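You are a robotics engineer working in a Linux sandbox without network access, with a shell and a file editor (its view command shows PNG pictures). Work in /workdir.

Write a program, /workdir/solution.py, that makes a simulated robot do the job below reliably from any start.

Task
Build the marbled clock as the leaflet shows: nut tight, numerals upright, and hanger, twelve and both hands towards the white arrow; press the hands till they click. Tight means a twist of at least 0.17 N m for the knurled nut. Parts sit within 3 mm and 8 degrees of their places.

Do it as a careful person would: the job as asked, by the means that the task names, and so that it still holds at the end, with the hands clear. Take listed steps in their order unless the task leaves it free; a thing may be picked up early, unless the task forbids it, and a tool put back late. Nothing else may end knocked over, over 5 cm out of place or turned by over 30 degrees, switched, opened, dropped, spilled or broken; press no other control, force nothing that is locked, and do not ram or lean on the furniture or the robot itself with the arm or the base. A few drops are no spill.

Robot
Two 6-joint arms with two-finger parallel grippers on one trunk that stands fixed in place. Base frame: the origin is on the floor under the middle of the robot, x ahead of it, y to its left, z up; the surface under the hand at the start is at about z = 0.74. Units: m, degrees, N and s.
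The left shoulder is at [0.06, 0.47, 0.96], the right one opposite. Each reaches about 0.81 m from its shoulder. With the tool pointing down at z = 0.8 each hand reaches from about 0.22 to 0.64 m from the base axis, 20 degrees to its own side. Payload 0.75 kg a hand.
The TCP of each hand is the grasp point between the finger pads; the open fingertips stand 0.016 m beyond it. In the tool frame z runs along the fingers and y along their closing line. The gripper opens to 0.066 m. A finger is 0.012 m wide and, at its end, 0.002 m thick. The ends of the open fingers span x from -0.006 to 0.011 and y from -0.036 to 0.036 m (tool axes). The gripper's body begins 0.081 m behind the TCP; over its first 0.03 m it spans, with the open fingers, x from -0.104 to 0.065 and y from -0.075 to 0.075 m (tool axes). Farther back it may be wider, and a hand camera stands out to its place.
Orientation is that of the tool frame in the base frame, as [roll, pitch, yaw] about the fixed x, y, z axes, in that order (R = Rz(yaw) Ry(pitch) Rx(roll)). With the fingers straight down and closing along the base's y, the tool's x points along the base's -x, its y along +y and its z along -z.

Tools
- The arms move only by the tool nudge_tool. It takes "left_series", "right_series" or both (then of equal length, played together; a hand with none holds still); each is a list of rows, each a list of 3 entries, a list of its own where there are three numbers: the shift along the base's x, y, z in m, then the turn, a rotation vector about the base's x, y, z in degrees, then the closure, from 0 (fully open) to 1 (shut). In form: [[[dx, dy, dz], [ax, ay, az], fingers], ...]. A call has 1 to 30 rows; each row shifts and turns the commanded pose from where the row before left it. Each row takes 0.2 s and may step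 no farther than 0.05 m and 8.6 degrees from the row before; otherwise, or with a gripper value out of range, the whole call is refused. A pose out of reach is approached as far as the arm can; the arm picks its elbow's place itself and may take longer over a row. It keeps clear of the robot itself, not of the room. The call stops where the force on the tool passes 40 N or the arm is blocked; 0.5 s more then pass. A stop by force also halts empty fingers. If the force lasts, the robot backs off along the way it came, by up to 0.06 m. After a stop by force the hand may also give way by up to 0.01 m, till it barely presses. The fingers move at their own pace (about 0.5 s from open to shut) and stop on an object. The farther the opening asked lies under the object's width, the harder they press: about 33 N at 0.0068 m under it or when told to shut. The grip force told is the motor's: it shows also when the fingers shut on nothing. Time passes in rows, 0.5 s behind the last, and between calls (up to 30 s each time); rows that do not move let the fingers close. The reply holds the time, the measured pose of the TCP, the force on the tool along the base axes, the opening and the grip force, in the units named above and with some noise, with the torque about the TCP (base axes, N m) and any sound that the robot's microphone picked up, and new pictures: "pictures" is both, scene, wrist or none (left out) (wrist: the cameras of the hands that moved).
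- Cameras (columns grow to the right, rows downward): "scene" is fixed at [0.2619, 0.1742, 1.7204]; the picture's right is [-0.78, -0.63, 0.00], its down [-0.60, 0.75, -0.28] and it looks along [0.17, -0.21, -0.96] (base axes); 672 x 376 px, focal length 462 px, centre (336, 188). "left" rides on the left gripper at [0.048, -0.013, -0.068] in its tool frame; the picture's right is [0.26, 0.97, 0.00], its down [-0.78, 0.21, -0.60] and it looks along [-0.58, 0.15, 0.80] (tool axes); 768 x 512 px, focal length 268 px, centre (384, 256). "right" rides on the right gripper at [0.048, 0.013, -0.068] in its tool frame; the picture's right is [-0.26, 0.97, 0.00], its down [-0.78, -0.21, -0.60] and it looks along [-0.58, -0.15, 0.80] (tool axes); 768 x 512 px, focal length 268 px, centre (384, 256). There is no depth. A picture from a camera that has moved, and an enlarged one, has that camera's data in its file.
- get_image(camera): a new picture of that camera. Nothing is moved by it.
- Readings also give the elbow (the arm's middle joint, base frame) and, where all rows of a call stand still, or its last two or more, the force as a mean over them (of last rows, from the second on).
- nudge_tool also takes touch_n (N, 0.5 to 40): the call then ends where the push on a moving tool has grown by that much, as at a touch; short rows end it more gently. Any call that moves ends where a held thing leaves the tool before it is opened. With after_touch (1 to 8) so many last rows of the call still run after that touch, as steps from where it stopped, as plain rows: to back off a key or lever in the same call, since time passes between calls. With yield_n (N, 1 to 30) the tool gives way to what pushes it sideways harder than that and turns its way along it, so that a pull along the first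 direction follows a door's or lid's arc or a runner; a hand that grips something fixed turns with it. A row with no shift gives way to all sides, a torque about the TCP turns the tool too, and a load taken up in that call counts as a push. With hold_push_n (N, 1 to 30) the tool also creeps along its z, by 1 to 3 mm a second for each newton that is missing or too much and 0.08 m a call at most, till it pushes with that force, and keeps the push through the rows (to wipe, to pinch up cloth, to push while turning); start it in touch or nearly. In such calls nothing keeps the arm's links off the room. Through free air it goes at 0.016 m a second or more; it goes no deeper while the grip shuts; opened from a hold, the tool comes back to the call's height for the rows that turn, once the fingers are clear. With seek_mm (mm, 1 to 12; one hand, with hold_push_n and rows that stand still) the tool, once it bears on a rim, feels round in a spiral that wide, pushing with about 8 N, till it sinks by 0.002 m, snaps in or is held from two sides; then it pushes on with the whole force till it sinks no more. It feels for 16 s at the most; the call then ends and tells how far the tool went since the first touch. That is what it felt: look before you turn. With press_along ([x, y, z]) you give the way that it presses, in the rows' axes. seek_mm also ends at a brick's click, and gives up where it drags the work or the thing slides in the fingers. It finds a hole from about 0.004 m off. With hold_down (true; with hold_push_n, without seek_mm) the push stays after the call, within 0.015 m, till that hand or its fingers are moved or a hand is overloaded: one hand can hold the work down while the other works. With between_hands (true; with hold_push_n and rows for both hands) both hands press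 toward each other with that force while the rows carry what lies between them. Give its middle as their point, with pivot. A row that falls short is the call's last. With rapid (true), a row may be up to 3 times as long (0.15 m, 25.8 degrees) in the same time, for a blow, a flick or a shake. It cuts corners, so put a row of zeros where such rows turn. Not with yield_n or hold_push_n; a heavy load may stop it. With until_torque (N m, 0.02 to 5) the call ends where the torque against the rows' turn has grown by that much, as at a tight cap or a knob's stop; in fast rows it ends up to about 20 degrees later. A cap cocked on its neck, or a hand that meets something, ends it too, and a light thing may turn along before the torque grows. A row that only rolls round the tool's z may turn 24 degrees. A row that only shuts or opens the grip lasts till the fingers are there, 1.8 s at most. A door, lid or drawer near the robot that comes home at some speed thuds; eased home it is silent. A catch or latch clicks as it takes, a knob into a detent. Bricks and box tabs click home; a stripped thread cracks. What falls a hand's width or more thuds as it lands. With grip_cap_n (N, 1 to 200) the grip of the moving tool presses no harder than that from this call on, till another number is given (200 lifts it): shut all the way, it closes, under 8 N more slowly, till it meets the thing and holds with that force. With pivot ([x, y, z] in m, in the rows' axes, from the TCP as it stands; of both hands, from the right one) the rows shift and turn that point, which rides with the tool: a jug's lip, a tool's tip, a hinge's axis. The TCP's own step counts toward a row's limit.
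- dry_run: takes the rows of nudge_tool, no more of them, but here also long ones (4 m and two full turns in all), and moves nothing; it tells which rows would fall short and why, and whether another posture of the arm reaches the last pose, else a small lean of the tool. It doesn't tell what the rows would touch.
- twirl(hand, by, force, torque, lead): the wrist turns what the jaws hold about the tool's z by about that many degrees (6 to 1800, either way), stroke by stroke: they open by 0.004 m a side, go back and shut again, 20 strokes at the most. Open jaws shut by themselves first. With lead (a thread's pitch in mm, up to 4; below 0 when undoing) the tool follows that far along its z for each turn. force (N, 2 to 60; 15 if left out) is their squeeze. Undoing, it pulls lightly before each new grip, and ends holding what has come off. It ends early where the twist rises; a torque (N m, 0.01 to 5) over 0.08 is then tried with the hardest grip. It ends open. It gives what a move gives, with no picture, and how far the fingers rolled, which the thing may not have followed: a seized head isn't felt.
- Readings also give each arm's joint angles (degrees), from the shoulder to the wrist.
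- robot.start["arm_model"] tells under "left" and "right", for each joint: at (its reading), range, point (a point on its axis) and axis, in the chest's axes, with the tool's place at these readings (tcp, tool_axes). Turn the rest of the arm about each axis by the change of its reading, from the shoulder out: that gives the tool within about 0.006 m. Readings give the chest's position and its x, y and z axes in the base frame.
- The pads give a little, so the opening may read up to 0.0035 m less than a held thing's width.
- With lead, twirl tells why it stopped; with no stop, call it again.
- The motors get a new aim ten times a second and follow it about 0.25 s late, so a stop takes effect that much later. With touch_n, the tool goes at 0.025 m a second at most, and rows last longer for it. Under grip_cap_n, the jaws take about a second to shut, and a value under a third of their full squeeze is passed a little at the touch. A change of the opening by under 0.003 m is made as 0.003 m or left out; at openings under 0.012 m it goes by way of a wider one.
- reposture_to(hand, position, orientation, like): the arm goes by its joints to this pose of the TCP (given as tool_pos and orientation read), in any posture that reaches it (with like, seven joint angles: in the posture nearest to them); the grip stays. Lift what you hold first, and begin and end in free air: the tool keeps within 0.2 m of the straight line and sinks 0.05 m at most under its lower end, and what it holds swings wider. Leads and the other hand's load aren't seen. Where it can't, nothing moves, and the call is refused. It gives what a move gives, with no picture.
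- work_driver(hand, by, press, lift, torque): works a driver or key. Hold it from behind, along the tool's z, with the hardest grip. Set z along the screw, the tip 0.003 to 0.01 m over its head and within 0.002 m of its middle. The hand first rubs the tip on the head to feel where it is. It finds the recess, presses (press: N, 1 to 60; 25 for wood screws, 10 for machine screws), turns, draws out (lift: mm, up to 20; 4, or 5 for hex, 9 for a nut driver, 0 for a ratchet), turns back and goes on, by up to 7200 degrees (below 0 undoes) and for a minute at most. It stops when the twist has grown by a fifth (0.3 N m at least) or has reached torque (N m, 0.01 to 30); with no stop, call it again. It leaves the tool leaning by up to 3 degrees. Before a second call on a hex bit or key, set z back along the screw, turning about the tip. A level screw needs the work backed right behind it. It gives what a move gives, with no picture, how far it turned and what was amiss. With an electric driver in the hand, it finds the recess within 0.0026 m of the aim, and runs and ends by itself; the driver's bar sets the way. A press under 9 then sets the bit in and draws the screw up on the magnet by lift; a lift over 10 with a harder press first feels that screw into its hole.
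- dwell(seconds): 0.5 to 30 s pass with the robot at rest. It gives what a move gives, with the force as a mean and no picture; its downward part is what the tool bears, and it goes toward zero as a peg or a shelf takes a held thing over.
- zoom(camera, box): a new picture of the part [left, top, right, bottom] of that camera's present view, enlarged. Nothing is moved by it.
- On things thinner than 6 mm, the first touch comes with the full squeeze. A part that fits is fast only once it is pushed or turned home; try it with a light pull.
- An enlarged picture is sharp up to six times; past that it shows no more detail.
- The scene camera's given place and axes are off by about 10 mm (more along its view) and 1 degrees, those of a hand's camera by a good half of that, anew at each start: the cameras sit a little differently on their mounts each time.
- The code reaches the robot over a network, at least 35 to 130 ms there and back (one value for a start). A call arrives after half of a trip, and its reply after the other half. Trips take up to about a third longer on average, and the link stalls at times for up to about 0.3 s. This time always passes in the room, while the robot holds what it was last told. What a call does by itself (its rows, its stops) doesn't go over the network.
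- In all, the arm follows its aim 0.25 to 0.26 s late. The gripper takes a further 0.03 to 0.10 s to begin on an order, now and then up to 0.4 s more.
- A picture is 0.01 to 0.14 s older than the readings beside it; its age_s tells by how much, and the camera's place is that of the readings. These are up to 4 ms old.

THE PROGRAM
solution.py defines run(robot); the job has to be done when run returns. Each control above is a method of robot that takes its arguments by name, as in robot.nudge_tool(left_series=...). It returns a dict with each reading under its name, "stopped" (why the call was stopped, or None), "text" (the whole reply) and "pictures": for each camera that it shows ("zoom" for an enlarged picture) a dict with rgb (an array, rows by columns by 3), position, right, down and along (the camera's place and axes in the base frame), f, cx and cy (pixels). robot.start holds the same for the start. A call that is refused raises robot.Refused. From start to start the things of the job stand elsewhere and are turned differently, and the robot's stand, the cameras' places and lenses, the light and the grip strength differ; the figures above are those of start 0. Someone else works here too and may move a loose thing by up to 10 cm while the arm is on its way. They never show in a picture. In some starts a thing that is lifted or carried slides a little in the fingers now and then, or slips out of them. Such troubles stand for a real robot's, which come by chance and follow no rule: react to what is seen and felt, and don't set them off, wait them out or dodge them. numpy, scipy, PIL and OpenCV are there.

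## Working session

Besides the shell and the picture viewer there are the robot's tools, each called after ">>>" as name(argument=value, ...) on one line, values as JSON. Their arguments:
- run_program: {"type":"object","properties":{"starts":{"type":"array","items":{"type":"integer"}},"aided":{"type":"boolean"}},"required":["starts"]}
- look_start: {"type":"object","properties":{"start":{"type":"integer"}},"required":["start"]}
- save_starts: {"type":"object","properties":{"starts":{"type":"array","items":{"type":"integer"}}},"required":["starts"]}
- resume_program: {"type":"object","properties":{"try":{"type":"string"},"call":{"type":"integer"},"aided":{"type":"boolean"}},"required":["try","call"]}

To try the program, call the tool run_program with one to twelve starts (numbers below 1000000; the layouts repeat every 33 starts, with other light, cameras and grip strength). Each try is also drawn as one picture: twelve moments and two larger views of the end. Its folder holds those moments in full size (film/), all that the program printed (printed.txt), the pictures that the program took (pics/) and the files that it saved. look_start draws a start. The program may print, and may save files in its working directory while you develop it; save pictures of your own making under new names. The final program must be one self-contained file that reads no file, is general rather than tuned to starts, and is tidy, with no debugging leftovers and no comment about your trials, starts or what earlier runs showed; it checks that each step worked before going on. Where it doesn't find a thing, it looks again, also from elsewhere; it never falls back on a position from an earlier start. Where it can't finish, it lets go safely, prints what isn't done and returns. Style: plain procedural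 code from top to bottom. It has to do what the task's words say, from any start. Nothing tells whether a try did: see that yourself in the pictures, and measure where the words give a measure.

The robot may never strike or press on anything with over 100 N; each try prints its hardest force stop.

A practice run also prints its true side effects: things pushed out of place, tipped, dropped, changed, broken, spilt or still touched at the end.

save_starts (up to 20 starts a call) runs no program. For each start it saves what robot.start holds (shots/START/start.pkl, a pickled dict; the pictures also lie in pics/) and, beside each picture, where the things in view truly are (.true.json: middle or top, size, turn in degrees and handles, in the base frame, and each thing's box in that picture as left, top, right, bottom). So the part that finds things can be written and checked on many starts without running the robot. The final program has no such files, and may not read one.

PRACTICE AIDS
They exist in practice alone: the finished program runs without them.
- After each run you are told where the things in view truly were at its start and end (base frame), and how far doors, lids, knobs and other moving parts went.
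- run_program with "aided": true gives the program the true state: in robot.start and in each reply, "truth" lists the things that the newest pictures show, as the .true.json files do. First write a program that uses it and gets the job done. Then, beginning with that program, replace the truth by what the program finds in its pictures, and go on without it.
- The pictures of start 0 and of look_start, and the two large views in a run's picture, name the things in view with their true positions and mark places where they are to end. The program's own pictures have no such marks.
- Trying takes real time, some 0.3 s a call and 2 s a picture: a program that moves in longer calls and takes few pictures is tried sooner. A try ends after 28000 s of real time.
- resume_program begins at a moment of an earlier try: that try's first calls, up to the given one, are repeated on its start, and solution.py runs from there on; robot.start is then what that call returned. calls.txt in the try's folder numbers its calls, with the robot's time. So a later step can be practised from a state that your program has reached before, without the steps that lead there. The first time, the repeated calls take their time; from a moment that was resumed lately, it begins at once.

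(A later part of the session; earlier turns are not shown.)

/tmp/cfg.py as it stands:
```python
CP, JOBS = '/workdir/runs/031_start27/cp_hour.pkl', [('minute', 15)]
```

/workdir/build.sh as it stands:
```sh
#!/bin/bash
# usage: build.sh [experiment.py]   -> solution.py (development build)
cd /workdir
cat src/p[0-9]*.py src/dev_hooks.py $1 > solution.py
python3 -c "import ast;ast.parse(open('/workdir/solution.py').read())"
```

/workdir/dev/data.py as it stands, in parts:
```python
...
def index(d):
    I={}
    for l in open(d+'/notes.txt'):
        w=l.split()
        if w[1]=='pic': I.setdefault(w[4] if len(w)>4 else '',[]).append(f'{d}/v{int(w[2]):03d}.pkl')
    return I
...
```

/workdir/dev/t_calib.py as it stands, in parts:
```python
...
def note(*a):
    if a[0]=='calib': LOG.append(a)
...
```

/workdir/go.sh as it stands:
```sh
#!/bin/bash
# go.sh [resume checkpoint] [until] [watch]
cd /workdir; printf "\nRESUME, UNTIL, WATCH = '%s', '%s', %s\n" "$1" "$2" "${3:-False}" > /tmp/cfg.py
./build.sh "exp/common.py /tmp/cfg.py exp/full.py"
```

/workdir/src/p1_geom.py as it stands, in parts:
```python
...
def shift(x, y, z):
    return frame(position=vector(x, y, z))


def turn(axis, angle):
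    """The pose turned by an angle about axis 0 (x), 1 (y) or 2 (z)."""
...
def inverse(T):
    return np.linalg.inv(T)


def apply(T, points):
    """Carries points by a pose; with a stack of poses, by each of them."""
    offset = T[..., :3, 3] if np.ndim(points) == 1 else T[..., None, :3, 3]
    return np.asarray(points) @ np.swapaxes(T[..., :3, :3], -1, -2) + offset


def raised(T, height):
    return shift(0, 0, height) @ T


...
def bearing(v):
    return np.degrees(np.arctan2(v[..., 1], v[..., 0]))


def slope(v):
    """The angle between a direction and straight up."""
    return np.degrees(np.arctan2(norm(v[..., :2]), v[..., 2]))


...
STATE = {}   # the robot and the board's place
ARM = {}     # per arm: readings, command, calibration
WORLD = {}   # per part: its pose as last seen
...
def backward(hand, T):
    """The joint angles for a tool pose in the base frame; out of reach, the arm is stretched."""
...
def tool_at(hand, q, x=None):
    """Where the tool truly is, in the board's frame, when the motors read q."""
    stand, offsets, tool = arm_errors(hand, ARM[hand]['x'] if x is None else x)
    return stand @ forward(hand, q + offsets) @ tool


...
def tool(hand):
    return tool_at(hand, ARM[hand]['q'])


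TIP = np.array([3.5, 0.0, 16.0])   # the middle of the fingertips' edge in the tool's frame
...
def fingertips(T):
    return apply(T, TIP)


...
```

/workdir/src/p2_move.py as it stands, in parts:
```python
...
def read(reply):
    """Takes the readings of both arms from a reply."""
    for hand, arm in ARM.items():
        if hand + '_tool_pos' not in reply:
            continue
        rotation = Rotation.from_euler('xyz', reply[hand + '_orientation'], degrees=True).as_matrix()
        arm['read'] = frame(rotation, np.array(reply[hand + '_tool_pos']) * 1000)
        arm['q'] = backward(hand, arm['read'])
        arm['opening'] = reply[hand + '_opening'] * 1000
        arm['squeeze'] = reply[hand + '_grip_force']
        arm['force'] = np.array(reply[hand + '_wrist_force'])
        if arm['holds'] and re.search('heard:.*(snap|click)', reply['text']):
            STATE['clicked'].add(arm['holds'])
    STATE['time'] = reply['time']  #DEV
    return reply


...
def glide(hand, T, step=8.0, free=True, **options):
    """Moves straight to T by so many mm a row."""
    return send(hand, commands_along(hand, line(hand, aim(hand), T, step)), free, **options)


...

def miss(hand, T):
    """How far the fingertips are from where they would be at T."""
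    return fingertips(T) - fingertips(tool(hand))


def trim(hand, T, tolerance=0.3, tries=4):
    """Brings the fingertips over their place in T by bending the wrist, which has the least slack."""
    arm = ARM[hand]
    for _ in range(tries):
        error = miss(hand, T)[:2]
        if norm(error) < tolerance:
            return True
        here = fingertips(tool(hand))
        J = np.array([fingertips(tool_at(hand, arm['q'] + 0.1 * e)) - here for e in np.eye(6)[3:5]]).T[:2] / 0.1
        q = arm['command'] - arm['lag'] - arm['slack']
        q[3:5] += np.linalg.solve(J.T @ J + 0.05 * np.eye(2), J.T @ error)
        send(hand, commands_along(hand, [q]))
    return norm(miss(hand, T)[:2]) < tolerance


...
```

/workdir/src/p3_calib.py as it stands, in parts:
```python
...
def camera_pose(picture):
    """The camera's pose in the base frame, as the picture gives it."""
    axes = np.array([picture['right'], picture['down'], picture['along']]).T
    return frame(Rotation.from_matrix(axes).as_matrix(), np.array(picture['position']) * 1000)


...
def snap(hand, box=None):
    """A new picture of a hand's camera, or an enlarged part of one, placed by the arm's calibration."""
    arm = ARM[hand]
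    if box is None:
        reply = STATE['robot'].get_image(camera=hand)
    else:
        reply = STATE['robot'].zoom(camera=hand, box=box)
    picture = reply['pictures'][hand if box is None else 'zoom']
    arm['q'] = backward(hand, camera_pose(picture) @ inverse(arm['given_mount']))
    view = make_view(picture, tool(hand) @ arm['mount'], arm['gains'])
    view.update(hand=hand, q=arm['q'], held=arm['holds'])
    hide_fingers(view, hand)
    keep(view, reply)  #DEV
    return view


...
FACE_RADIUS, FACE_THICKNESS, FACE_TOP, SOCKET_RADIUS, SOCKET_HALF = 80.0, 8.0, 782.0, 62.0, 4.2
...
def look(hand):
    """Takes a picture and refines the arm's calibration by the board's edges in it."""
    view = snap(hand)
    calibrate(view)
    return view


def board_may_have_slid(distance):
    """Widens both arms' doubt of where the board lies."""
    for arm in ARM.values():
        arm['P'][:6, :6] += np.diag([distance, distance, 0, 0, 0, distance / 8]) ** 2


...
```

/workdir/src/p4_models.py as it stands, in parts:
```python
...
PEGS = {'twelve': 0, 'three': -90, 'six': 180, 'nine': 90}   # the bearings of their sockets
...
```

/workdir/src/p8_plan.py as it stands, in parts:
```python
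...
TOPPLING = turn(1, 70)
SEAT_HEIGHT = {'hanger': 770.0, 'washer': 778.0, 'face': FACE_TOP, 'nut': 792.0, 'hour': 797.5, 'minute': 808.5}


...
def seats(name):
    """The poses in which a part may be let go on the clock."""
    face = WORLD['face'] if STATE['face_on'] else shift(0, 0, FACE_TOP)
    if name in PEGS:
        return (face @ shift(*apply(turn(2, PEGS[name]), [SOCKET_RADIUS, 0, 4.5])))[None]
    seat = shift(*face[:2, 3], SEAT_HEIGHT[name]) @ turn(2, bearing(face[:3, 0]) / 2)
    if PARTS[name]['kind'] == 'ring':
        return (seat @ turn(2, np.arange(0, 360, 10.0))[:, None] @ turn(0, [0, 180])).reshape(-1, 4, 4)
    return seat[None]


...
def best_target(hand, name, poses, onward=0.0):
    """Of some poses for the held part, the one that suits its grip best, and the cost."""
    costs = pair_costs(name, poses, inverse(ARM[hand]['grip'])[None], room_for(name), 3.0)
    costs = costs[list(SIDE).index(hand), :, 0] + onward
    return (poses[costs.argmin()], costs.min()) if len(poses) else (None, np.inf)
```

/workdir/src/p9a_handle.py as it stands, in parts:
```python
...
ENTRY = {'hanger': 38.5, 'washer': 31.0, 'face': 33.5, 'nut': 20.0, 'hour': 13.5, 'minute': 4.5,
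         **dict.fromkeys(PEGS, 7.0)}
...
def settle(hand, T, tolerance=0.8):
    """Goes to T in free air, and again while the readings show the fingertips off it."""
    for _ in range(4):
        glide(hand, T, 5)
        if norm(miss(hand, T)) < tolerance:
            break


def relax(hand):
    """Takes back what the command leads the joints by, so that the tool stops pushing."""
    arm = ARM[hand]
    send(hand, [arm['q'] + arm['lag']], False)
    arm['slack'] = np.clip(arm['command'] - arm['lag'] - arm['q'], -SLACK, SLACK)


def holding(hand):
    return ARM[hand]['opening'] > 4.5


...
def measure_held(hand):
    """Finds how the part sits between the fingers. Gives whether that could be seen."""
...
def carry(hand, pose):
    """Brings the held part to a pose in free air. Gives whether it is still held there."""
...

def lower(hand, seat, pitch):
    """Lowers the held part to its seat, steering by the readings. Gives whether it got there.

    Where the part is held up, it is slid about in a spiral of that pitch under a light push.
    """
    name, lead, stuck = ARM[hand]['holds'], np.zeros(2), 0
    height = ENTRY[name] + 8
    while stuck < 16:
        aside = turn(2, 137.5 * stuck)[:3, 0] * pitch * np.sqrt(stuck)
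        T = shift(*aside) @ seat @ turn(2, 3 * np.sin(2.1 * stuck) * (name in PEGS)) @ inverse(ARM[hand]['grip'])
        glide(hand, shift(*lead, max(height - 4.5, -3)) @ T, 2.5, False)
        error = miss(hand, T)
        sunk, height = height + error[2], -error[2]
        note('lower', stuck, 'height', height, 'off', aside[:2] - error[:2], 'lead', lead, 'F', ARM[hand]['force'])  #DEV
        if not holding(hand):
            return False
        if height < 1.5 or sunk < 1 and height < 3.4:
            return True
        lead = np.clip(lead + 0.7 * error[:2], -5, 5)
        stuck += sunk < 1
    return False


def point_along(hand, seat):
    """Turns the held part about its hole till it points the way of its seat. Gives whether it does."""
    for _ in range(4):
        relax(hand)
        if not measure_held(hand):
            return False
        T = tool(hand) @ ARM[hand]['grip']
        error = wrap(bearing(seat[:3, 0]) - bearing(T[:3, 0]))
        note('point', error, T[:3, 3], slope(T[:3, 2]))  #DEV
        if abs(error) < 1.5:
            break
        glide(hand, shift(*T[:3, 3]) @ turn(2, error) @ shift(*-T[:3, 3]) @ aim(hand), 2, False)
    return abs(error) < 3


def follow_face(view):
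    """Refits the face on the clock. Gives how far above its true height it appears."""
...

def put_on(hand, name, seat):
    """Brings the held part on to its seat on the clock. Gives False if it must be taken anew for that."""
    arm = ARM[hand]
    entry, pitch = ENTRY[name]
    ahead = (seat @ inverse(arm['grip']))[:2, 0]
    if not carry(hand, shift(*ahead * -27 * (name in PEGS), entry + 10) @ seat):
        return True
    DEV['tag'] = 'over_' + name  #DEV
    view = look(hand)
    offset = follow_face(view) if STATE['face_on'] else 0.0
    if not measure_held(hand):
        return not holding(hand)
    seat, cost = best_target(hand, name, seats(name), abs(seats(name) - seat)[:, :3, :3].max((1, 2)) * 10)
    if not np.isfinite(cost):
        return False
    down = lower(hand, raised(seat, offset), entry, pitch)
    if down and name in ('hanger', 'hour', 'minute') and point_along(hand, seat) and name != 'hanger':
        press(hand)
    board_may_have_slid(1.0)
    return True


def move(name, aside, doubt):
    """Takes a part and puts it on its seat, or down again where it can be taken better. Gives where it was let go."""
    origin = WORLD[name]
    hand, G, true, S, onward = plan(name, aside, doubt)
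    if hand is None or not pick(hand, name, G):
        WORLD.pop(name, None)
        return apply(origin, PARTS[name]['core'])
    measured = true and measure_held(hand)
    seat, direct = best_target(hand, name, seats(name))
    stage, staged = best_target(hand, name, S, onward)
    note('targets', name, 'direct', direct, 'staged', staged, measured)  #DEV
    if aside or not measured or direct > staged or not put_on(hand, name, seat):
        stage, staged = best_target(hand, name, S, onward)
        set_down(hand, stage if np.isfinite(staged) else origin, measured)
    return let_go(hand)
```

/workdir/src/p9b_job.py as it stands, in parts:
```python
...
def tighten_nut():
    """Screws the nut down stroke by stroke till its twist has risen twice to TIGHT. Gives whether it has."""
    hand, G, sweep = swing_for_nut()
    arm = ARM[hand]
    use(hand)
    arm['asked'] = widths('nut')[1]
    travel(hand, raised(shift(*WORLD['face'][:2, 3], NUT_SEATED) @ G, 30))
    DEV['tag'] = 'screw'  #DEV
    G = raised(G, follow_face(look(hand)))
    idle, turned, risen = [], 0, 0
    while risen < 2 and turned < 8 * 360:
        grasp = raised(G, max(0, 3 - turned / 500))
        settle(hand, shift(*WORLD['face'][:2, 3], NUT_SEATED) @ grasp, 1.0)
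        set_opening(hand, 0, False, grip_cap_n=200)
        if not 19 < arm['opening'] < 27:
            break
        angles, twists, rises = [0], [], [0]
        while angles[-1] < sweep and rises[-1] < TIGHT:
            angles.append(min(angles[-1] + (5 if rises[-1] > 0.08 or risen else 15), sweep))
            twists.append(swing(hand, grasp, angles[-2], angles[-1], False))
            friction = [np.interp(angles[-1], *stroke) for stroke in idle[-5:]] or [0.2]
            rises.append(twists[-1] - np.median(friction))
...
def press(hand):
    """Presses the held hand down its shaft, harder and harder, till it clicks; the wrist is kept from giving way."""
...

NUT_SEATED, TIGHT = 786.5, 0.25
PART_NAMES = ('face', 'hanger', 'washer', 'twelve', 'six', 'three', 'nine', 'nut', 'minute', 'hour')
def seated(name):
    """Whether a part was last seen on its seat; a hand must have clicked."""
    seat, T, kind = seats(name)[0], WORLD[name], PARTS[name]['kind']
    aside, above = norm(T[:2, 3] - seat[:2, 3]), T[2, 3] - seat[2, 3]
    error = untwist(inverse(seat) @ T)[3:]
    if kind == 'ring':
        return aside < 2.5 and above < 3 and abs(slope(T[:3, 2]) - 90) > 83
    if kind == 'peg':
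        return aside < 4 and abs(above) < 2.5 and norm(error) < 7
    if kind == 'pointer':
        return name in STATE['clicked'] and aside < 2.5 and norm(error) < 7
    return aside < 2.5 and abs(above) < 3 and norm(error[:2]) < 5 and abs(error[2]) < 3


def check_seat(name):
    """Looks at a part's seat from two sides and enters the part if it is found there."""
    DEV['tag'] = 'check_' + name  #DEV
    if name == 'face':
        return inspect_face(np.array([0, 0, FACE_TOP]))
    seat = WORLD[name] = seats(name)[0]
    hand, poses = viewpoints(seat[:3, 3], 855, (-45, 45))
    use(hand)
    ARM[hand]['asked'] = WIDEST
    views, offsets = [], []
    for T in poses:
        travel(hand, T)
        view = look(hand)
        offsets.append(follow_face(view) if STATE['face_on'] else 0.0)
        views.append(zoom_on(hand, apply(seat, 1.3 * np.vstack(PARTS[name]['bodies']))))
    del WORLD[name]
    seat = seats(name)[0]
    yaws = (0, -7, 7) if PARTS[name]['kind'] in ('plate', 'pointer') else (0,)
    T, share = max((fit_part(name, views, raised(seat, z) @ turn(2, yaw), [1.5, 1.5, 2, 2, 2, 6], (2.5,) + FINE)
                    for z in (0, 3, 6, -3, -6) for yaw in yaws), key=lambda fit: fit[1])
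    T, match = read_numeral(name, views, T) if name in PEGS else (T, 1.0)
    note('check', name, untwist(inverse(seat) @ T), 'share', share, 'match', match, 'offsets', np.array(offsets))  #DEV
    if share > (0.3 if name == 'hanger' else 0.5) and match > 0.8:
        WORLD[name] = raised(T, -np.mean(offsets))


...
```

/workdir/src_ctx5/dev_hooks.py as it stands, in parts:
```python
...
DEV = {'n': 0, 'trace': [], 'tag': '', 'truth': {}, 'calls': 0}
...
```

```bash
cd /workdir && cp -r src src_ctx6 && python3 - <<'EOF'
import re
def sub(path, old, new, count=1):
    s = open(path).read()
    assert s.count(old) >= 1, (path, old)
    open(path, 'w').write(s.replace(old, new, count))

sub('src/p2_move.py', "        arm['q'] = backward(hand, arm['read'])\n", "        arm['q'], arm['link'] = backward(hand, arm['read']), None\n")
sub('src/p3_calib.py', """    arm['q'] = backward(hand, camera_pose(picture) @ inverse(arm['given_mount']))
""", """    if arm['link'] is None:   # from here on, the pictures tell how far the arm creeps
        arm['link'] = inverse(camera_pose(picture)) @ arm['read']
    arm['q'] = backward(hand, camera_pose(picture) @ arm['link'])
""")
sub('src/p2_move.py', '''def miss(hand, T):
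    """How far the fingertips are from where they would be at T."""
    return fingertips(T) - fingertips(tool(hand))
''', '''def miss(hand, T, q=None):
    """How far the held part, or else the fingertips, are from where they would be with the tool at T."""
    arm = ARM[hand]
    point = arm['grip'][:3, 3] if arm['holds'] else TIP
    return apply(T, point) - apply(tool_at(hand, arm['q'] if q is None else q), point)
''')
sub('src/p2_move.py', '''    """Brings the fingertips over their place in T by bending the wrist, which has the least slack."""''', '''    """Takes out what the tool misses T by sideways, by bending the wrist, which has the least slack."""''')
sub('src/p2_move.py', '''        here = fingertips(tool(hand))
        J = np.array([fingertips(tool_at(hand, arm['q'] + 0.1 * e)) - here for e in np.eye(6)[3:5]]).T[:2] / 0.1
''', '''        J = np.array([error - miss(hand, T, arm['q'] + 0.1 * e)[:2] for e in np.eye(6)[3:5]]).T / 0.1
''')
s = open('src/p9a_handle.py').read()
a, b = s.index('def lower('), s.index('def point_along(')
s = s[:a] + '''def lower(hand, seat, pitch):
    """Lowers the held part to its seat. Gives whether it got there.

    Where it is held up, it is lifted a little and tried at the places round about, in a spiral of that pitch.
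    """
    name = ARM[hand]['holds']
    entry = height = ENTRY[name]
    for k in range(7):
        aside = turn(2, 137.5 * k)[:3, 0] * pitch * np.sqrt(k)
        T = shift(*aside) @ seat @ turn(2, 3 * np.sin(2.1 * k) * (name in PEGS)) @ inverse(ARM[hand]['grip'])
        if height > entry - 1.5:
            settle(hand, raised(T, entry + 3))
            trim(hand, raised(T, entry + 3), 0.25)
        else:
            glide(hand, raised(T, height + 2.5), 2, False)
        wanted = height
        while height < wanted + 2.5 and wanted > -3:
            wanted = max(height - 7, -3)
            glide(hand, raised(T, wanted), 2, False)
            height = -miss(hand, T)[2]
            note('lower', k, 'wanted', wanted, 'height', height, 'off', aside[:2] - miss(hand, T)[:2], 'F', ARM[hand]['force'])  #DEV
            if not holding(hand):
                return False
        if height < min(2.2 + 0.7 * k, 3.6) or name == 'washer' and k > 1 and height < 20:
            return True
    return False


''' + s[b:]
a, b = s.index('def put_on('), s.index('def move(')
s = s[:a] + '''def put_on(hand, name, seat):
    """Brings the held part on to its seat on the clock. Gives False if it must be taken anew for that."""
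    arm = ARM[hand]
    ahead = (seat @ inverse(arm['grip']))[:2, 0]
    for pitch in (0.5, 0.8, 1.2):
        if not carry(hand, shift(*ahead * -27 * (name in PEGS), ENTRY[name] + 10) @ seat):
            return True
        DEV['tag'] = 'over_' + name  #DEV
        view = look(hand)
        offset = follow_face(view) if STATE['face_on'] else 0.0
        if not measure_held(hand):
            return not holding(hand)
        seat, cost = best_target(hand, name, seats(name), abs(seats(name) - seat)[:, :3, :3].max((1, 2)) * 10)
        if not np.isfinite(cost):
            return False
        down = lower(hand, raised(seat, offset), pitch * (0.7 if name == 'minute' else 1))
        if down and name in ('hanger', 'hour', 'minute') and point_along(hand, seat) and name != 'hanger':
            press(hand)
        board_may_have_slid(1.0)
        if down or not holding(hand):
            return True
        relax(hand)
        glide(hand, raised(tool(hand), miss(hand, seat @ inverse(arm['grip']))[2] + ENTRY[name] + 10), 3, False)
    return False


''' + s[b:]
open('src/p9a_handle.py', 'w').write(s)

sub('src/p8_plan.py', "SEAT_HEIGHT = {'hanger': 770.0, 'washer': 778.0, 'face': FACE_TOP, 'nut': 792.0, 'hour': 797.5, 'minute': 808.5}",
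 "SEAT_HEIGHT = {'hanger': 770.0, 'washer': 778.0, 'face': FACE_TOP, 'nut': 792.0, 'hour': 797.5, 'minute': 808.5}\nWASHER_SEATED, NUT_SEATED = 772.5, 786.5   # these two are let go higher up")
sub('src/p8_plan.py', "turn(2, bearing(face[:3, 0]) / 2)", "turn(2, bearing(face[:3, 0]) / 2 + 1.5 * (name in ('hanger', 'face')))")
sub('src/p9b_job.py', "NUT_SEATED, TIGHT = 786.5, 0.25", "TIGHT = 0.25")
sub('src/p9b_job.py', "        return aside < 2.5 and above < 3 and abs(slope(T[:3, 2]) - 90) > 83", "        return aside < 2.5 and above < (3 if name == 'nut' else -2.5) and abs(slope(T[:3, 2]) - 90) > 83")
sub('src/p9b_job.py', '''    seat = WORLD[name] = seats(name)[0]
    hand, poses''', '''    seat = WORLD[name] = seats(name)[0]
    hand, poses''')
sub('src/p9b_job.py', '''        grasp = raised(G, max(0, 3 - turned / 500))
        settle(hand, shift(*WORLD['face'][:2, 3], NUT_SEATED) @ grasp, 1.0)
''', '''        grasp = raised(G, max(0.7, 4.5 - turned / 400))
        settle(hand, shift(*WORLD['face'][:2, 3], NUT_SEATED) @ grasp, 1.0)
''')
EOF
grep -n "nut" dev/../runs/031_start14/notes.txt | grep -E "check|STEP" | cut -c1-200; dev/n.sh 031_start14 'stroke' 200 | cut -c1-220 | sed 's/twists.*rise/rise/' ; dev/n.sh 031_start0 'stroke' 300 | sed 's/twists.*rise/rise/' | tail -22
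```

```text
268: 506.2 pic 96 right check_nut
271: 506.2 pic 97 right check_nut
272: 508.3 pic 98 right check_nut
275: 508.3 pic 99 right check_nut
276: 508.3 check nut [ 0.07 -0.05  1.11 -0.23  0.16 -8.53] share 0.94 match 1.0 offsets [0.09 0.  ]
277: 508.3 STEP nut True ('movement', array([ -1.,  -1., 780.]), 0.0, 0) ('hanger', array([  0.,   0., 770.]), 0.0, 0) ('face', array([ -1.,   0., 778.]), 0.0, 0) ('nut', array([ -1.,  -1., 792.]), 50
299: 818.4 pic 101 left check_nut
302: 818.4 pic 102 left check_nut
303: 820.7 pic 103 left check_nut
306: 820.7 pic 104 left check_nut
307: 820.7 check nut [ 0.2  -0.3  -4.52  0.22 -0.14  9.7 ] share 0.96 match 1.0 offsets [ 0.14 -0.  ]
531:1315.9 pic 178 left check_minute
534:1315.9 pic 179 left check_minute
535:1318.2 pic 180 left check_minute
538:1318.2 pic 181 left check_minute
539:1318.2 check minute [-0.03 -0.76 -1.21 -0.85 -1.34  0.12] share 0.8 match 1.0 offsets [-0.42 -0.25]
540:1318.2 STEP minute True ('movement', array([  0.,   0., 780.]), 0.0, 0) ('hanger', array([  0.01,   1.51, 770.  ]), 2.0, 0) ('face', array([  0.,   1., 778.]), 0.0, 0) ('minute', array([  0.,   0.
 535.8 stroke 0 rise -0.12 tips [-0.7 -1.13 787.62] opening 22.2
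 556.1 stroke 150 rise 0.05 tips [-0.13 -0.17 788.03] opening 23.5
 576.4 stroke 300 rise 0.0 tips [-0.18 -0.26 788.11] opening 23.5
 594.0 stroke 450 rise 0.01 tips [-0.3 -0.63 787.52] opening 22.2
 613.6 stroke 600 rise 0.01 tips [-0.58 -0.65 788.11] opening 23.5
 631.3 stroke 750 rise -0.05 tips [-0.73 -0.98 786.8 ] opening 23.5
 649.3 stroke 900 rise -0.0 tips [-0.45 -1.11 786.9 ] opening 22.2
 669.5 stroke 1050 rise -0.0 tips [-0.73 -1.58 786.8 ] opening 23.5
 687.0 stroke 1200 rise -0.01 tips [-0.42 -1.95 786.51] opening 23.8
 706.1 stroke 1350 rise 0.01 tips [-0.29 -0.22 785.6 ] opening 22.2
 723.6 stroke 1500 rise -0.01 tips [-0.94 -1.54 785.12] opening 23.3
 743.7 stroke 1650 rise 0.0 tips [-1.27 -1.44 785.7 ] opening 23.8
 762.0 stroke 1800 rise 0.01 tips [-0.41 -1.74 785.89] opening 22.2
 781.2 stroke 1950 rise -0.01 tips [-0.36 -0.47 785.5 ] opening 23.5
 800.9 stroke 2100 rise 0.38 tips [0.22 0.81 785.71] opening 22.2
 810.0 stroke 2205 rise 0.28 tips [1.1 0.68 785.72] opening 22.2
 701.1 stroke 0 rise -0.13 tips [0.07 -0.51 786.59] opening 22.2
 719.8 stroke 150 rise 0.06 tips [0.68 0.11 787.37] opening 23.6
 738.3 stroke 300 rise -0.02 tips [-0.07 -0.42 786.79] opening 23.7
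 756.8 stroke 450 rise 0.07 tips [0.26 -0.15 786.2 ] opening 22.1
 778.9 stroke 600 rise 0.06 tips [1.64 1.42 785.95] opening 22.2
 797.4 stroke 750 rise 0.03 tips [0.83 -0.04 785.49] opening 23.7
 824.8 stroke 900 rise 0.18 tips [0.57 0.14 783.64] opening 23.6
 845.0 stroke 1050 rise -0.01 tips [-1.06 -1.78 786.04] opening 22.3
 867.7 stroke 1200 rise 0.05 tips [1.29 1.16 786.2 ] opening 22.2
 887.0 stroke 1350 rise -0.03 tips [0.53 -0.19 784.07] opening 23.7
 905.8 stroke 1500 rise -0.03 tips [-0.17 -0.79 784.63] opening 23.4
 926.1 stroke 1650 rise 0.06 tips [-0.05 -0.64 783.2 ] opening 22.3
 943.9 stroke 1800 rise -0.02 tips [0.13 -0.5 783.64] opening 23.6
 964.0 stroke 1950 rise -0.05 tips [-0.01 -0.63 784.17] opening 23.6
 984.1 stroke 2100 rise 0.08 tips [0.42 -0.63 783.09] opening 22.2
1000.8 stroke 2250 rise 0.3 tips [0.14 0.37 784.59] opening 22.1
1014.2 stroke 2365 rise 0.3 tips [-1.97 0.18 783.76] opening 22.1
```

```bash
cd /workdir && python3 - <<'EOF'
def sub(path, old, new, count=1):
    s = open(path).read()
    assert s.count(old) >= 1, (path, old)
    open(path, 'w').write(s.replace(old, new, count))
sub('src/p9b_job.py', "max(0.7, 4.5 - turned / 400)", "max(0.7, above - turned / 400)")
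sub('src/p9b_job.py', "    idle, turned, risen = [], 0, 0\n", "    idle, turned, risen, above = [], 0, 0, min(WORLD['nut'][2, 3] - NUT_SEATED, 5.5)\n")
EOF
./go.sh
```

```text
(no output)
```

>>> run_program(starts=[0,8,10,21,24,27,4,3], aided=true)

```text
start 0: the program ran to its end; ended at 1344 s after 995 calls; force stops 0; side effects: none; picture: runs/038_start0/film.png
truly, at the start (base frame, m): clock hanger middle [0.555, -0.185, 0.761], turned -90.0 degrees; rubber washer middle [0.555, -0.25, 0.761], turned 90.0 degrees; marbled clock face middle [0.45, 0.155, 0.786], turned -65.0 degrees; numeral twelve peg middle [0.531, -0.129, 0.76], turned 15.0 degrees; numeral three peg middle [0.606, -0.08, 0.76], turned -137.0 degrees; numeral six peg middle [0.366, -0.193, 0.76], turned 20.0 degrees; numeral nine peg middle [0.356, -0.129, 0.76], turned 64.0 degrees; knurled nut middle [0.454, -0.15, 0.756], turned -58.0 degrees; hour hand middle [0.307, -0.202, 0.756], turned -98.0 degrees; minute hand middle [0.543, -0.045, 0.757], turned 10.0 degrees; clock movement middle [0.45, -0.05, 0.78], turned -90.0 degrees; green lesson board middle [0.45, -0.05, 0.761], turned -90.0 degrees; thin pin middle [0.336, 0.335, 0.774], turned 90.0 degrees; thick pin middle [0.374, 0.335, 0.774], turned 90.0 degrees; thick pin middle [0.415, 0.336, 0.774], turned 90.0 degrees; folded paint shirt middle [0.43, -0.485, 0.771], turned -89.0 degrees
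truly, at the end (base frame, m): marbled clock face middle [0.45, -0.049, 0.778], turned -92.0 degrees; numeral twelve peg middle [0.512, -0.051, 0.783], turned -92.0 degrees; numeral three peg middle [0.448, -0.111, 0.783], turned -92.0 degrees; numeral six peg middle [0.388, -0.047, 0.783], turned -91.0 degrees; numeral nine peg middle [0.452, 0.013, 0.783], turned -92.0 degrees; knurled nut middle [0.45, -0.05, 0.786], turned -176.0 degrees; hour hand middle [0.462, -0.05, 0.797], turned -91.0 degrees; minute hand middle [0.471, -0.05, 0.808], turned -91.0 degrees; folded paint shirt middle [0.43, -0.485, 0.771], turned -89.0 degrees; thin pin middle [0.416, 0.375, 0.774], turned 90.0 degrees; thin pin middle [0.455, 0.376, 0.774], turned 90.0 degrees; folded paint shirt middle [0.44, -0.481, 0.75], turned -91.0 degrees; guide peg middle [0.374, 0.375, 0.765], turned 90.0 degrees; thin pin middle [0.336, 0.335, 0.774], turned 90.0 degrees; thick pin middle [0.374, 0.335, 0.774], turned 90.0 degrees; thick pin middle [0.415, 0.336, 0.774], turned 90.0 degrees

start 8: the program ran to its end; ended at 1456 s after 1075 calls; force stops 0; side effects: none; picture: runs/038_start8/film.png
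truly, at the start (base frame, m): clock hanger middle [0.505, 0.015, 0.761], turned -90.0 degrees; rubber washer middle [0.505, -0.05, 0.761], turned 90.0 degrees; marbled clock face middle [0.4, 0.355, 0.786], turned -65.0 degrees; numeral twelve peg middle [0.268, 0.144, 0.76], turned 139.0 degrees; numeral three peg middle [0.32, 0.124, 0.76], turned 9.0 degrees; numeral six peg middle [0.492, 0.145, 0.76], turned 146.0 degrees; numeral nine peg middle [0.396, 0.227, 0.76], turned -108.0 degrees; knurled nut middle [0.308, -0.06, 0.756], turned 17.0 degrees; hour hand middle [0.29, 0.295, 0.756], turned -23.0 degrees; minute hand middle [0.56, -0.001, 0.757], turned 179.0 degrees; thin pin middle [0.286, 0.535, 0.774], turned 90.0 degrees; thick pin middle [0.324, 0.535, 0.774], turned 90.0 degrees; thick pin middle [0.365, 0.536, 0.774], turned 90.0 degrees; thin pin middle [0.366, 0.575, 0.774], turned 90.0 degrees; thick pin middle [0.285, 0.574, 0.774], turned 90.0 degrees; thin pin middle [0.405, 0.576, 0.774], turned 90.0 degrees
truly, at the end (base frame, m): marbled clock face middle [0.4, 0.149, 0.778], turned -94.0 degrees; numeral twelve peg middle [0.462, 0.145, 0.783], turned -94.0 degrees; numeral three peg middle [0.396, 0.088, 0.783], turned -94.0 degrees; numeral six peg middle [0.339, 0.154, 0.783], turned -91.0 degrees; numeral nine peg middle [0.405, 0.211, 0.783], turned -93.0 degrees; knurled nut middle [0.4, 0.149, 0.786], turned 31.0 degrees; hour hand middle [0.412, 0.149, 0.797], turned -92.0 degrees; minute hand middle [0.3, 0.075, 0.758], turned 0.0 degrees; thick pin middle [0.365, 0.536, 0.774], turned 90.0 degrees; thick pin middle [0.324, 0.535, 0.774], turned 90.0 degrees; pin block middle [0.345, 0.555, 0.753], turned -90.0 degrees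; clamp knob middle [0.485, 0.555, 0.749], turned 90.0 degrees; folded paint shirt middle [0.38, -0.285, 0.771], turned -89.0 degrees; folded paint shirt middle [0.39, -0.281, 0.75], turned -91.0 degrees; comb bar middle [0.475, 0.83, 0.826], turned -90.0 degrees; cork strip middle [0.358, 0.83, 0.754], turned -90.0 degrees
failed minute

start 10: the program ran to its end; ended at 1449 s after 1052 calls; force stops 0; side effects: none; picture: runs/038_start10/film.png
truly, at the start (base frame, m): clock hanger middle [0.505, -0.135, 0.761], turned -90.0 degrees; rubber washer middle [0.505, -0.2, 0.761], turned 90.0 degrees; marbled clock face middle [0.4, 0.205, 0.786], turned -65.0 degrees; numeral twelve peg middle [0.327, -0.274, 0.76], turned 44.0 degrees; numeral three peg middle [0.457, 0.006, 0.76], turned -19.0 degrees; numeral six peg middle [0.557, -0.283, 0.76], turned -56.0 degrees; numeral nine peg middle [0.287, -0.085, 0.76], turned 29.0 degrees; knurled nut middle [0.494, -0.054, 0.756], turned -100.0 degrees; hour hand middle [0.545, -0.038, 0.756], turned 179.0 degrees; minute hand middle [0.366, -0.091, 0.757], turned -106.0 degrees; clock movement middle [0.4, 0.0, 0.78], turned -90.0 degrees; folded paint shirt middle [0.38, -0.435, 0.771], turned -89.0 degrees; green lesson board middle [0.4, 0.0, 0.761], turned -90.0 degrees; folded paint shirt middle [0.39, -0.431, 0.75], turned -91.0 degrees; thin pin middle [0.286, 0.385, 0.774], turned 90.0 degrees; thick pin middle [0.324, 0.385, 0.774], turned 90.0 degrees
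truly, at the end (base frame, m): marbled clock face middle [0.402, 0.001, 0.778], turned -88.0 degrees; numeral twelve peg middle [0.464, 0.003, 0.783], turned -88.0 degrees; numeral three peg middle [0.404, -0.06, 0.783], turned -88.0 degrees; numeral six peg middle [0.34, 0.0, 0.783], turned -87.0 degrees; numeral nine peg middle [0.4, 0.063, 0.783], turned -88.0 degrees; knurled nut middle [0.401, 0.001, 0.786], turned -175.0 degrees; hour hand middle [0.413, 0.001, 0.797], turned -89.0 degrees; minute hand middle [0.422, 0.001, 0.808], turned -89.0 degrees; thin pin middle [0.405, 0.426, 0.774], turned 90.0 degrees; folded paint shirt middle [0.38, -0.435, 0.771], turned -89.0 degrees; thick pin middle [0.365, 0.386, 0.774], turned 90.0 degrees; thick pin middle [0.324, 0.385, 0.774], turned 90.0 degrees; thin pin middle [0.286, 0.385, 0.774], turned 90.0 degrees; folded paint shirt middle [0.39, -0.431, 0.75], turned -91.0 degrees; pin block middle [0.345, 0.405, 0.753], turned -90.0 degrees; comb bar middle [0.475, 0.68, 0.826], turned -90.0 degrees

start 21: the program ran to its end; ended at 250 s after 179 calls; force stops 0; side effects: none; picture: runs/038_start21/film.png
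truly, at the start (base frame, m): clock hanger middle [0.555, 0.015, 0.761], turned -90.0 degrees; rubber washer middle [0.555, -0.05, 0.761], turned 90.0 degrees; marbled clock face middle [0.45, 0.355, 0.786], turned -65.0 degrees; numeral twelve peg middle [0.36, -0.068, 0.76], turned 108.0 degrees; numeral three peg middle [0.36, 0.21, 0.76], turned -67.0 degrees; numeral six peg middle [0.319, 0.002, 0.76], turned 143.0 degrees; numeral nine peg middle [0.519, 0.266, 0.76], turned -95.0 degrees; knurled nut middle [0.556, 0.064, 0.756], turned -126.0 degrees; hour hand middle [0.417, -0.076, 0.756], turned -170.0 degrees; minute hand middle [0.333, 0.277, 0.757], turned 8.0 degrees; clock movement middle [0.45, 0.15, 0.78], turned -90.0 degrees; green lesson board middle [0.45, 0.15, 0.761], turned -90.0 degrees; thin pin middle [0.336, 0.535, 0.774], turned 90.0 degrees; folded paint shirt middle [0.43, -0.285, 0.771], turned -89.0 degrees; thick pin middle [0.374, 0.536, 0.774], turned 90.0 degrees; thick pin middle [0.415, 0.536, 0.774], turned 90.0 degrees
truly, at the end (base frame, m): clock hanger middle [0.56, 0.036, 0.753], turned -90.0 degrees; rubber washer middle [0.555, -0.05, 0.761], turned 90.0 degrees; marbled clock face middle [0.45, 0.355, 0.786], turned -65.0 degrees; numeral twelve peg middle [0.36, -0.068, 0.76], turned 108.0 degrees; numeral three peg middle [0.36, 0.21, 0.76], turned -67.0 degrees; numeral six peg middle [0.319, 0.002, 0.76], turned 143.0 degrees; numeral nine peg middle [0.519, 0.266, 0.76], turned -95.0 degrees; knurled nut middle [0.556, 0.064, 0.756], turned -126.0 degrees; hour hand middle [0.417, -0.076, 0.756], turned -170.0 degrees; minute hand middle [0.333, 0.277, 0.757], turned 8.0 degrees; thin pin middle [0.336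, 0.535, 0.774], turned 90.0 degrees; thick pin middle [0.374, 0.536, 0.774], turned 90.0 degrees; thick pin middle [0.415, 0.536, 0.774], turned 90.0 degrees; pin block middle [0.395, 0.555, 0.753], turned -90.0 degrees; clamp knob middle [0.535, 0.555, 0.749], turned 90.0 degrees; folded paint shirt middle [0.43, -0.285, 0.771], turned -89.0 degrees
failed hanger

start 24: the program ran to its end; ended at 1221 s after 932 calls; force stops 0; side effects: none; picture: runs/038_start24/film.png
truly, at the start (base frame, m): clock hanger middle [0.605, -0.135, 0.761], turned -90.0 degrees; rubber washer middle [0.605, -0.2, 0.761], turned 90.0 degrees; marbled clock face middle [0.5, 0.205, 0.786], turned -65.0 degrees; numeral twelve peg middle [0.439, -0.245, 0.76], turned -21.0 degrees; numeral three peg middle [0.395, -0.269, 0.76], turned 160.0 degrees; numeral six peg middle [0.656, -0.08, 0.76], turned 163.0 degrees; numeral nine peg middle [0.376, -0.078, 0.76], turned -36.0 degrees; knurled nut middle [0.547, -0.246, 0.756], turned -53.0 degrees; hour hand middle [0.406, 0.12, 0.756], turned -163.0 degrees; minute hand middle [0.38, 0.048, 0.757], turned -119.0 degrees; clock movement middle [0.5, 0.0, 0.78], turned -90.0 degrees; green lesson board middle [0.5, 0.0, 0.761], turned -90.0 degrees; thin pin middle [0.386, 0.385, 0.774], turned 90.0 degrees; thick pin middle [0.424, 0.386, 0.774], turned 90.0 degrees; thick pin middle [0.465, 0.386, 0.774], turned 90.0 degrees; thick pin middle [0.385, 0.424, 0.774], turned 90.0 degrees
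truly, at the end (base frame, m): marbled clock face middle [0.499, -0.001, 0.778], turned -84.0 degrees; numeral twelve peg middle [0.561, 0.005, 0.783], turned -84.0 degrees; numeral three peg middle [0.505, -0.062, 0.783], turned -84.0 degrees; numeral six peg middle [0.438, -0.007, 0.783], turned -86.0 degrees; numeral nine peg middle [0.493, 0.061, 0.783], turned -84.0 degrees; knurled nut middle [0.5, 0.0, 0.786], turned -36.0 degrees; hour hand middle [0.512, 0.001, 0.797], turned -87.0 degrees; minute hand middle [0.521, 0.001, 0.808], turned -87.0 degrees; folded paint shirt middle [0.48, -0.434, 0.771], turned -89.0 degrees; pin block middle [0.445, 0.405, 0.753], turned -90.0 degrees; folded paint shirt middle [0.49, -0.43, 0.75], turned -91.0 degrees; clamp knob middle [0.585, 0.405, 0.749], turned 90.0 degrees

start 27: the program ran to its end; ended at 1308 s after 1015 calls; force stops 0; side effects: none; picture: runs/038_start27/film.png
truly, at the start (base frame, m): clock hanger middle [0.605, -0.035, 0.761], turned -90.0 degrees; rubber washer middle [0.605, -0.1, 0.761], turned 90.0 degrees; marbled clock face middle [0.5, 0.305, 0.786], turned -65.0 degrees; numeral twelve peg middle [0.444, 0.112, 0.76], turned -150.0 degrees; numeral three peg middle [0.431, 0.159, 0.76], turned -24.0 degrees; numeral six peg middle [0.553, -0.124, 0.76], turned -129.0 degrees; numeral nine peg middle [0.403, -0.14, 0.76], turned 44.0 degrees; knurled nut middle [0.448, -0.121, 0.756], turned 36.0 degrees; hour hand middle [0.369, 0.102, 0.756], turned 149.0 degrees; minute hand middle [0.471, 0.021, 0.757], turned 119.0 degrees; clock movement middle [0.5, 0.1, 0.78], turned -90.0 degrees; green lesson board middle [0.5, 0.1, 0.761], turned -90.0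 degrees; thin pin middle [0.386, 0.485, 0.774], turned 90.0 degrees; thick pin middle [0.424, 0.485, 0.774], turned 90.0 degrees; folded paint shirt middle [0.48, -0.335, 0.771], turned -89.0 degrees; thick pin middle [0.465, 0.486, 0.774], turned 90.0 degrees
truly, at the end (base frame, m): marbled clock face middle [0.499, 0.1, 0.778], turned -93.0 degrees; numeral twelve peg middle [0.56, 0.097, 0.783], turned -93.0 degrees; numeral three peg middle [0.496, 0.038, 0.783], turned -93.0 degrees; numeral six peg middle [0.437, 0.103, 0.783], turned -93.0 degrees; numeral nine peg middle [0.502, 0.162, 0.783], turned -93.0 degrees; knurled nut middle [0.499, 0.1, 0.786], turned 52.0 degrees; hour hand middle [0.511, 0.1, 0.797], turned -91.0 degrees; minute hand middle [0.52, 0.1, 0.808], turned -91.0 degrees; thick pin middle [0.424, 0.485, 0.774], turned 90.0 degrees; pin block middle [0.445, 0.505, 0.753], turned -90.0 degrees; folded paint shirt middle [0.48, -0.335, 0.771], turned -89.0 degrees; clamp knob middle [0.585, 0.505, 0.749], turned 90.0 degrees; folded paint shirt middle [0.49, -0.331, 0.75], turned -91.0 degrees; comb handle middle [0.382, 0.78, 0.772], turned -90.0 degrees; cork strip middle [0.458, 0.78, 0.754], turned -90.0 degrees; batten rest middle [0.42, 0.78, 0.746], turned -90.0 degrees

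start 4: the program ran to its end; ended at 1196 s after 855 calls; force stops 0; side effects: none; picture: runs/038_start4/film.png
truly, at the start (base frame, m): clock hanger middle [0.505, -0.035, 0.761], turned -90.0 degrees; rubber washer middle [0.505, -0.1, 0.761], turned 90.0 degrees; marbled clock face middle [0.4, 0.305, 0.786], turned -65.0 degrees; numeral twelve peg middle [0.471, 0.192, 0.76], turned 140.0 degrees; numeral three peg middle [0.573, -0.192, 0.748], turned 73.0 degrees; numeral six peg middle [0.305, 0.103, 0.76], turned -120.0 degrees; numeral nine peg middle [0.554, 0.067, 0.76], turned -74.0 degrees; knurled nut middle [0.31, -0.164, 0.756], turned -160.0 degrees; hour hand middle [0.575, -0.041, 0.744], turned -157.0 degrees; minute hand middle [0.27, 0.201, 0.757], turned 20.0 degrees; clock movement middle [0.4, 0.1, 0.78], turned -90.0 degrees; green lesson board middle [0.4, 0.1, 0.761], turned -90.0 degrees; folded paint shirt middle [0.38, -0.335, 0.771], turned -89.0 degrees; folded paint shirt middle [0.39, -0.331, 0.75], turned -91.0 degrees; leaflet middle [0.717, 0.066, 0.873], turned -88.0 degrees; thin pin middle [0.286, 0.485, 0.774], turned 90.0 degrees
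truly, at the end (base frame, m): marbled clock face middle [0.4, 0.099, 0.778], turned -94.0 degrees; numeral twelve peg middle [0.462, 0.094, 0.783], turned -94.0 degrees; numeral three peg middle [0.396, 0.038, 0.783], turned -95.0 degrees; numeral six peg middle [0.338, 0.104, 0.783], turned -96.0 degrees; numeral nine peg middle [0.405, 0.161, 0.783], turned -93.0 degrees; knurled nut middle [0.4, 0.1, 0.786], turned -85.0 degrees; hour hand middle [0.575, -0.041, 0.744], turned -157.0 degrees; minute hand middle [0.27, 0.201, 0.757], turned 20.0 degrees; thin pin middle [0.405, 0.526, 0.774], turned 90.0 degrees; thick pin middle [0.365, 0.486, 0.774], turned 90.0 degrees; thick pin middle [0.324, 0.485, 0.774], turned 90.0 degrees; thin pin middle [0.286, 0.485, 0.774], turned 90.0 degrees; pin block middle [0.345, 0.505, 0.753], turned -90.0 degrees; clamp knob middle [0.485, 0.505, 0.749], turned 90.0 degrees; folded paint shirt middle [0.38, -0.335, 0.771], turned -89.0 degrees; folded paint shirt middle [0.39, -0.331, 0.75], turned -91.0 degrees
failed hour

start 3: the program ran to its end; ended at 1253 s after 916 calls; force stops 0; side effects: none; picture: runs/038_start3/film.png
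truly, at the start (base frame, m): clock hanger middle [0.555, -0.085, 0.761], turned -90.0 degrees; rubber washer middle [0.555, -0.15, 0.761], turned 90.0 degrees; marbled clock face middle [0.45, 0.255, 0.786], turned -65.0 degrees; numeral twelve peg middle [0.563, 0.052, 0.76], turned 19.0 degrees; numeral three peg middle [0.564, 0.126, 0.76], turned 31.0 degrees; numeral six peg middle [0.594, -0.026, 0.76], turned -48.0 degrees; numeral nine peg middle [0.502, -0.158, 0.76], turned 88.0 degrees; knurled nut middle [0.363, 0.023, 0.756], turned 11.0 degrees; hour hand middle [0.305, -0.003, 0.756], turned 176.0 degrees; minute hand middle [0.308, 0.08, 0.757], turned -129.0 degrees; clock movement middle [0.45, 0.05, 0.78], turned -90.0 degrees; thin pin middle [0.336, 0.435, 0.774], turned 90.0 degrees; green lesson board middle [0.45, 0.05, 0.761], turned -90.0 degrees; thick pin middle [0.374, 0.435, 0.774], turned 90.0 degrees; thick pin middle [0.415, 0.436, 0.774], turned 90.0 degrees; folded paint shirt middle [0.43, -0.385, 0.771], turned -89.0 degrees
truly, at the end (base frame, m): marbled clock face middle [0.45, 0.05, 0.778], turned -95.0 degrees; numeral twelve peg middle [0.511, 0.044, 0.783], turned -95.0 degrees; numeral three peg middle [0.444, -0.012, 0.783], turned -95.0 degrees; numeral six peg middle [0.388, 0.055, 0.783], turned -93.0 degrees; numeral nine peg middle [0.455, 0.111, 0.783], turned -96.0 degrees; knurled nut middle [0.45, 0.05, 0.786], turned 153.0 degrees; hour hand middle [0.462, 0.049, 0.797], turned -92.0 degrees; minute hand middle [0.471, 0.049, 0.808], turned -92.0 degrees; thin pin middle [0.416, 0.475, 0.774], turned 90.0 degrees; thin pin middle [0.455, 0.476, 0.774], turned 90.0 degrees; thin pin middle [0.336,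 0.435, 0.774], turned 90.0 degrees; thick pin middle [0.335, 0.474, 0.774], turned 90.0 degrees; thick pin middle [0.374, 0.435, 0.774], turned 90.0 degrees; thick pin middle [0.415, 0.436, 0.774], turned 90.0 degrees; guide peg middle [0.374, 0.475, 0.765], turned 90.0 degrees; pin block middle [0.395, 0.455, 0.753], turned -90.0 degrees
```

```bash
cd /workdir; for s in runs/038_*; do echo $s $(grep -E 'STEP' $s/notes.txt | awk '{print $3":"$4}' | tr '\n' ' '); done; python3 - <<'EOF'
import glob,re
for d in sorted(glob.glob('runs/038_*')):
    out=[];cur=None;k=None
    for l in open(d+'/notes.txt'):
        w=l.split()
        if len(w)<2: continue
        if w[1]=='picked': out.append('P' + ('!' if float(w[w.index('opening')+1])<4.5 else ''))
        if w[1]=='pic' and w[-1].startswith('over_'): out.append('o')
        if w[1]=='lower':
            if out[-1].isdigit(): out[-1]=w[2]
            else: out.append(w[2])
        if w[1]=='STEP': out.append(':'+w[2]+' ')
    print(d[8:], ''.join(out))
EOF
```

```text
runs/038_start0 hanger:True washer:True face:True nut:True tight:True twelve:True three:True six:True nine:True hour:True minute:True
runs/038_start10 hanger:True washer:True face:True nut:True tight:True twelve:True three:True six:True nine:True hour:True minute:True
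runs/038_start21 hanger:False
runs/038_start24 hanger:True washer:True face:True nut:True tight:True twelve:True three:True six:True nine:True hour:True minute:True
runs/038_start27 hanger:True washer:True face:True nut:True tight:True twelve:True three:True six:True nine:True hour:True minute:True
runs/038_start3 hanger:True washer:True face:True nut:True tight:True twelve:True three:True six:True nine:True hour:True minute:True
runs/038_start4 hanger:True washer:True face:True nut:True tight:True twelve:True three:True six:True nine:True hour:False
runs/038_start8 hanger:True washer:True face:True nut:True tight:True twelve:True three:True six:True nine:True hour:True minute:False
_start0 Po2:hanger Po2:washer PPPo0:face Po0:nut :tight Po0:twelve Po1:three Po3:six Po1:nine Po2:hour Po5:minute 
_start10 Po6o6o6Po0:hanger Po2Po0:washer PPPPo1:face Po0:nut :tight Po0:twelve Po1:three Po0:six Po0:nine Po4:hour Po1:minute 
_start21 P!:hanger 
_start24 Po3:hanger Po0:washer Po1:face Po0:nut :tight Po0:twelve Po0:three PPo2:six Po1:nine Po3:hour Po2:minute 
_start27 PPPo1:hanger Po2:washer PPPPo0:face Po2:nut :tight Po5:twelve Po0:three Po2:six PPo0:nine Po1:hour Po0:minute 
_start3 Po2:hanger Po2:washer PPo0:face Po0:nut :tight PPPo0:twelve Po1:three Po1:six PPo0:nine Po0:hour Po0:minute 
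_start4 Po2:hanger P!Po1:washer PPo0:face Po0:nut :tight Po0:twelve PPo2:three Po0:six Po1:nine :hour 
_start8 Po1:hanger Po0:washer PPPPo0:face Po1:nut :tight Po3:twelve Po0:three Po1:six Po1:nine Po0:hour P!P!PPPPPPPP:minute 
```

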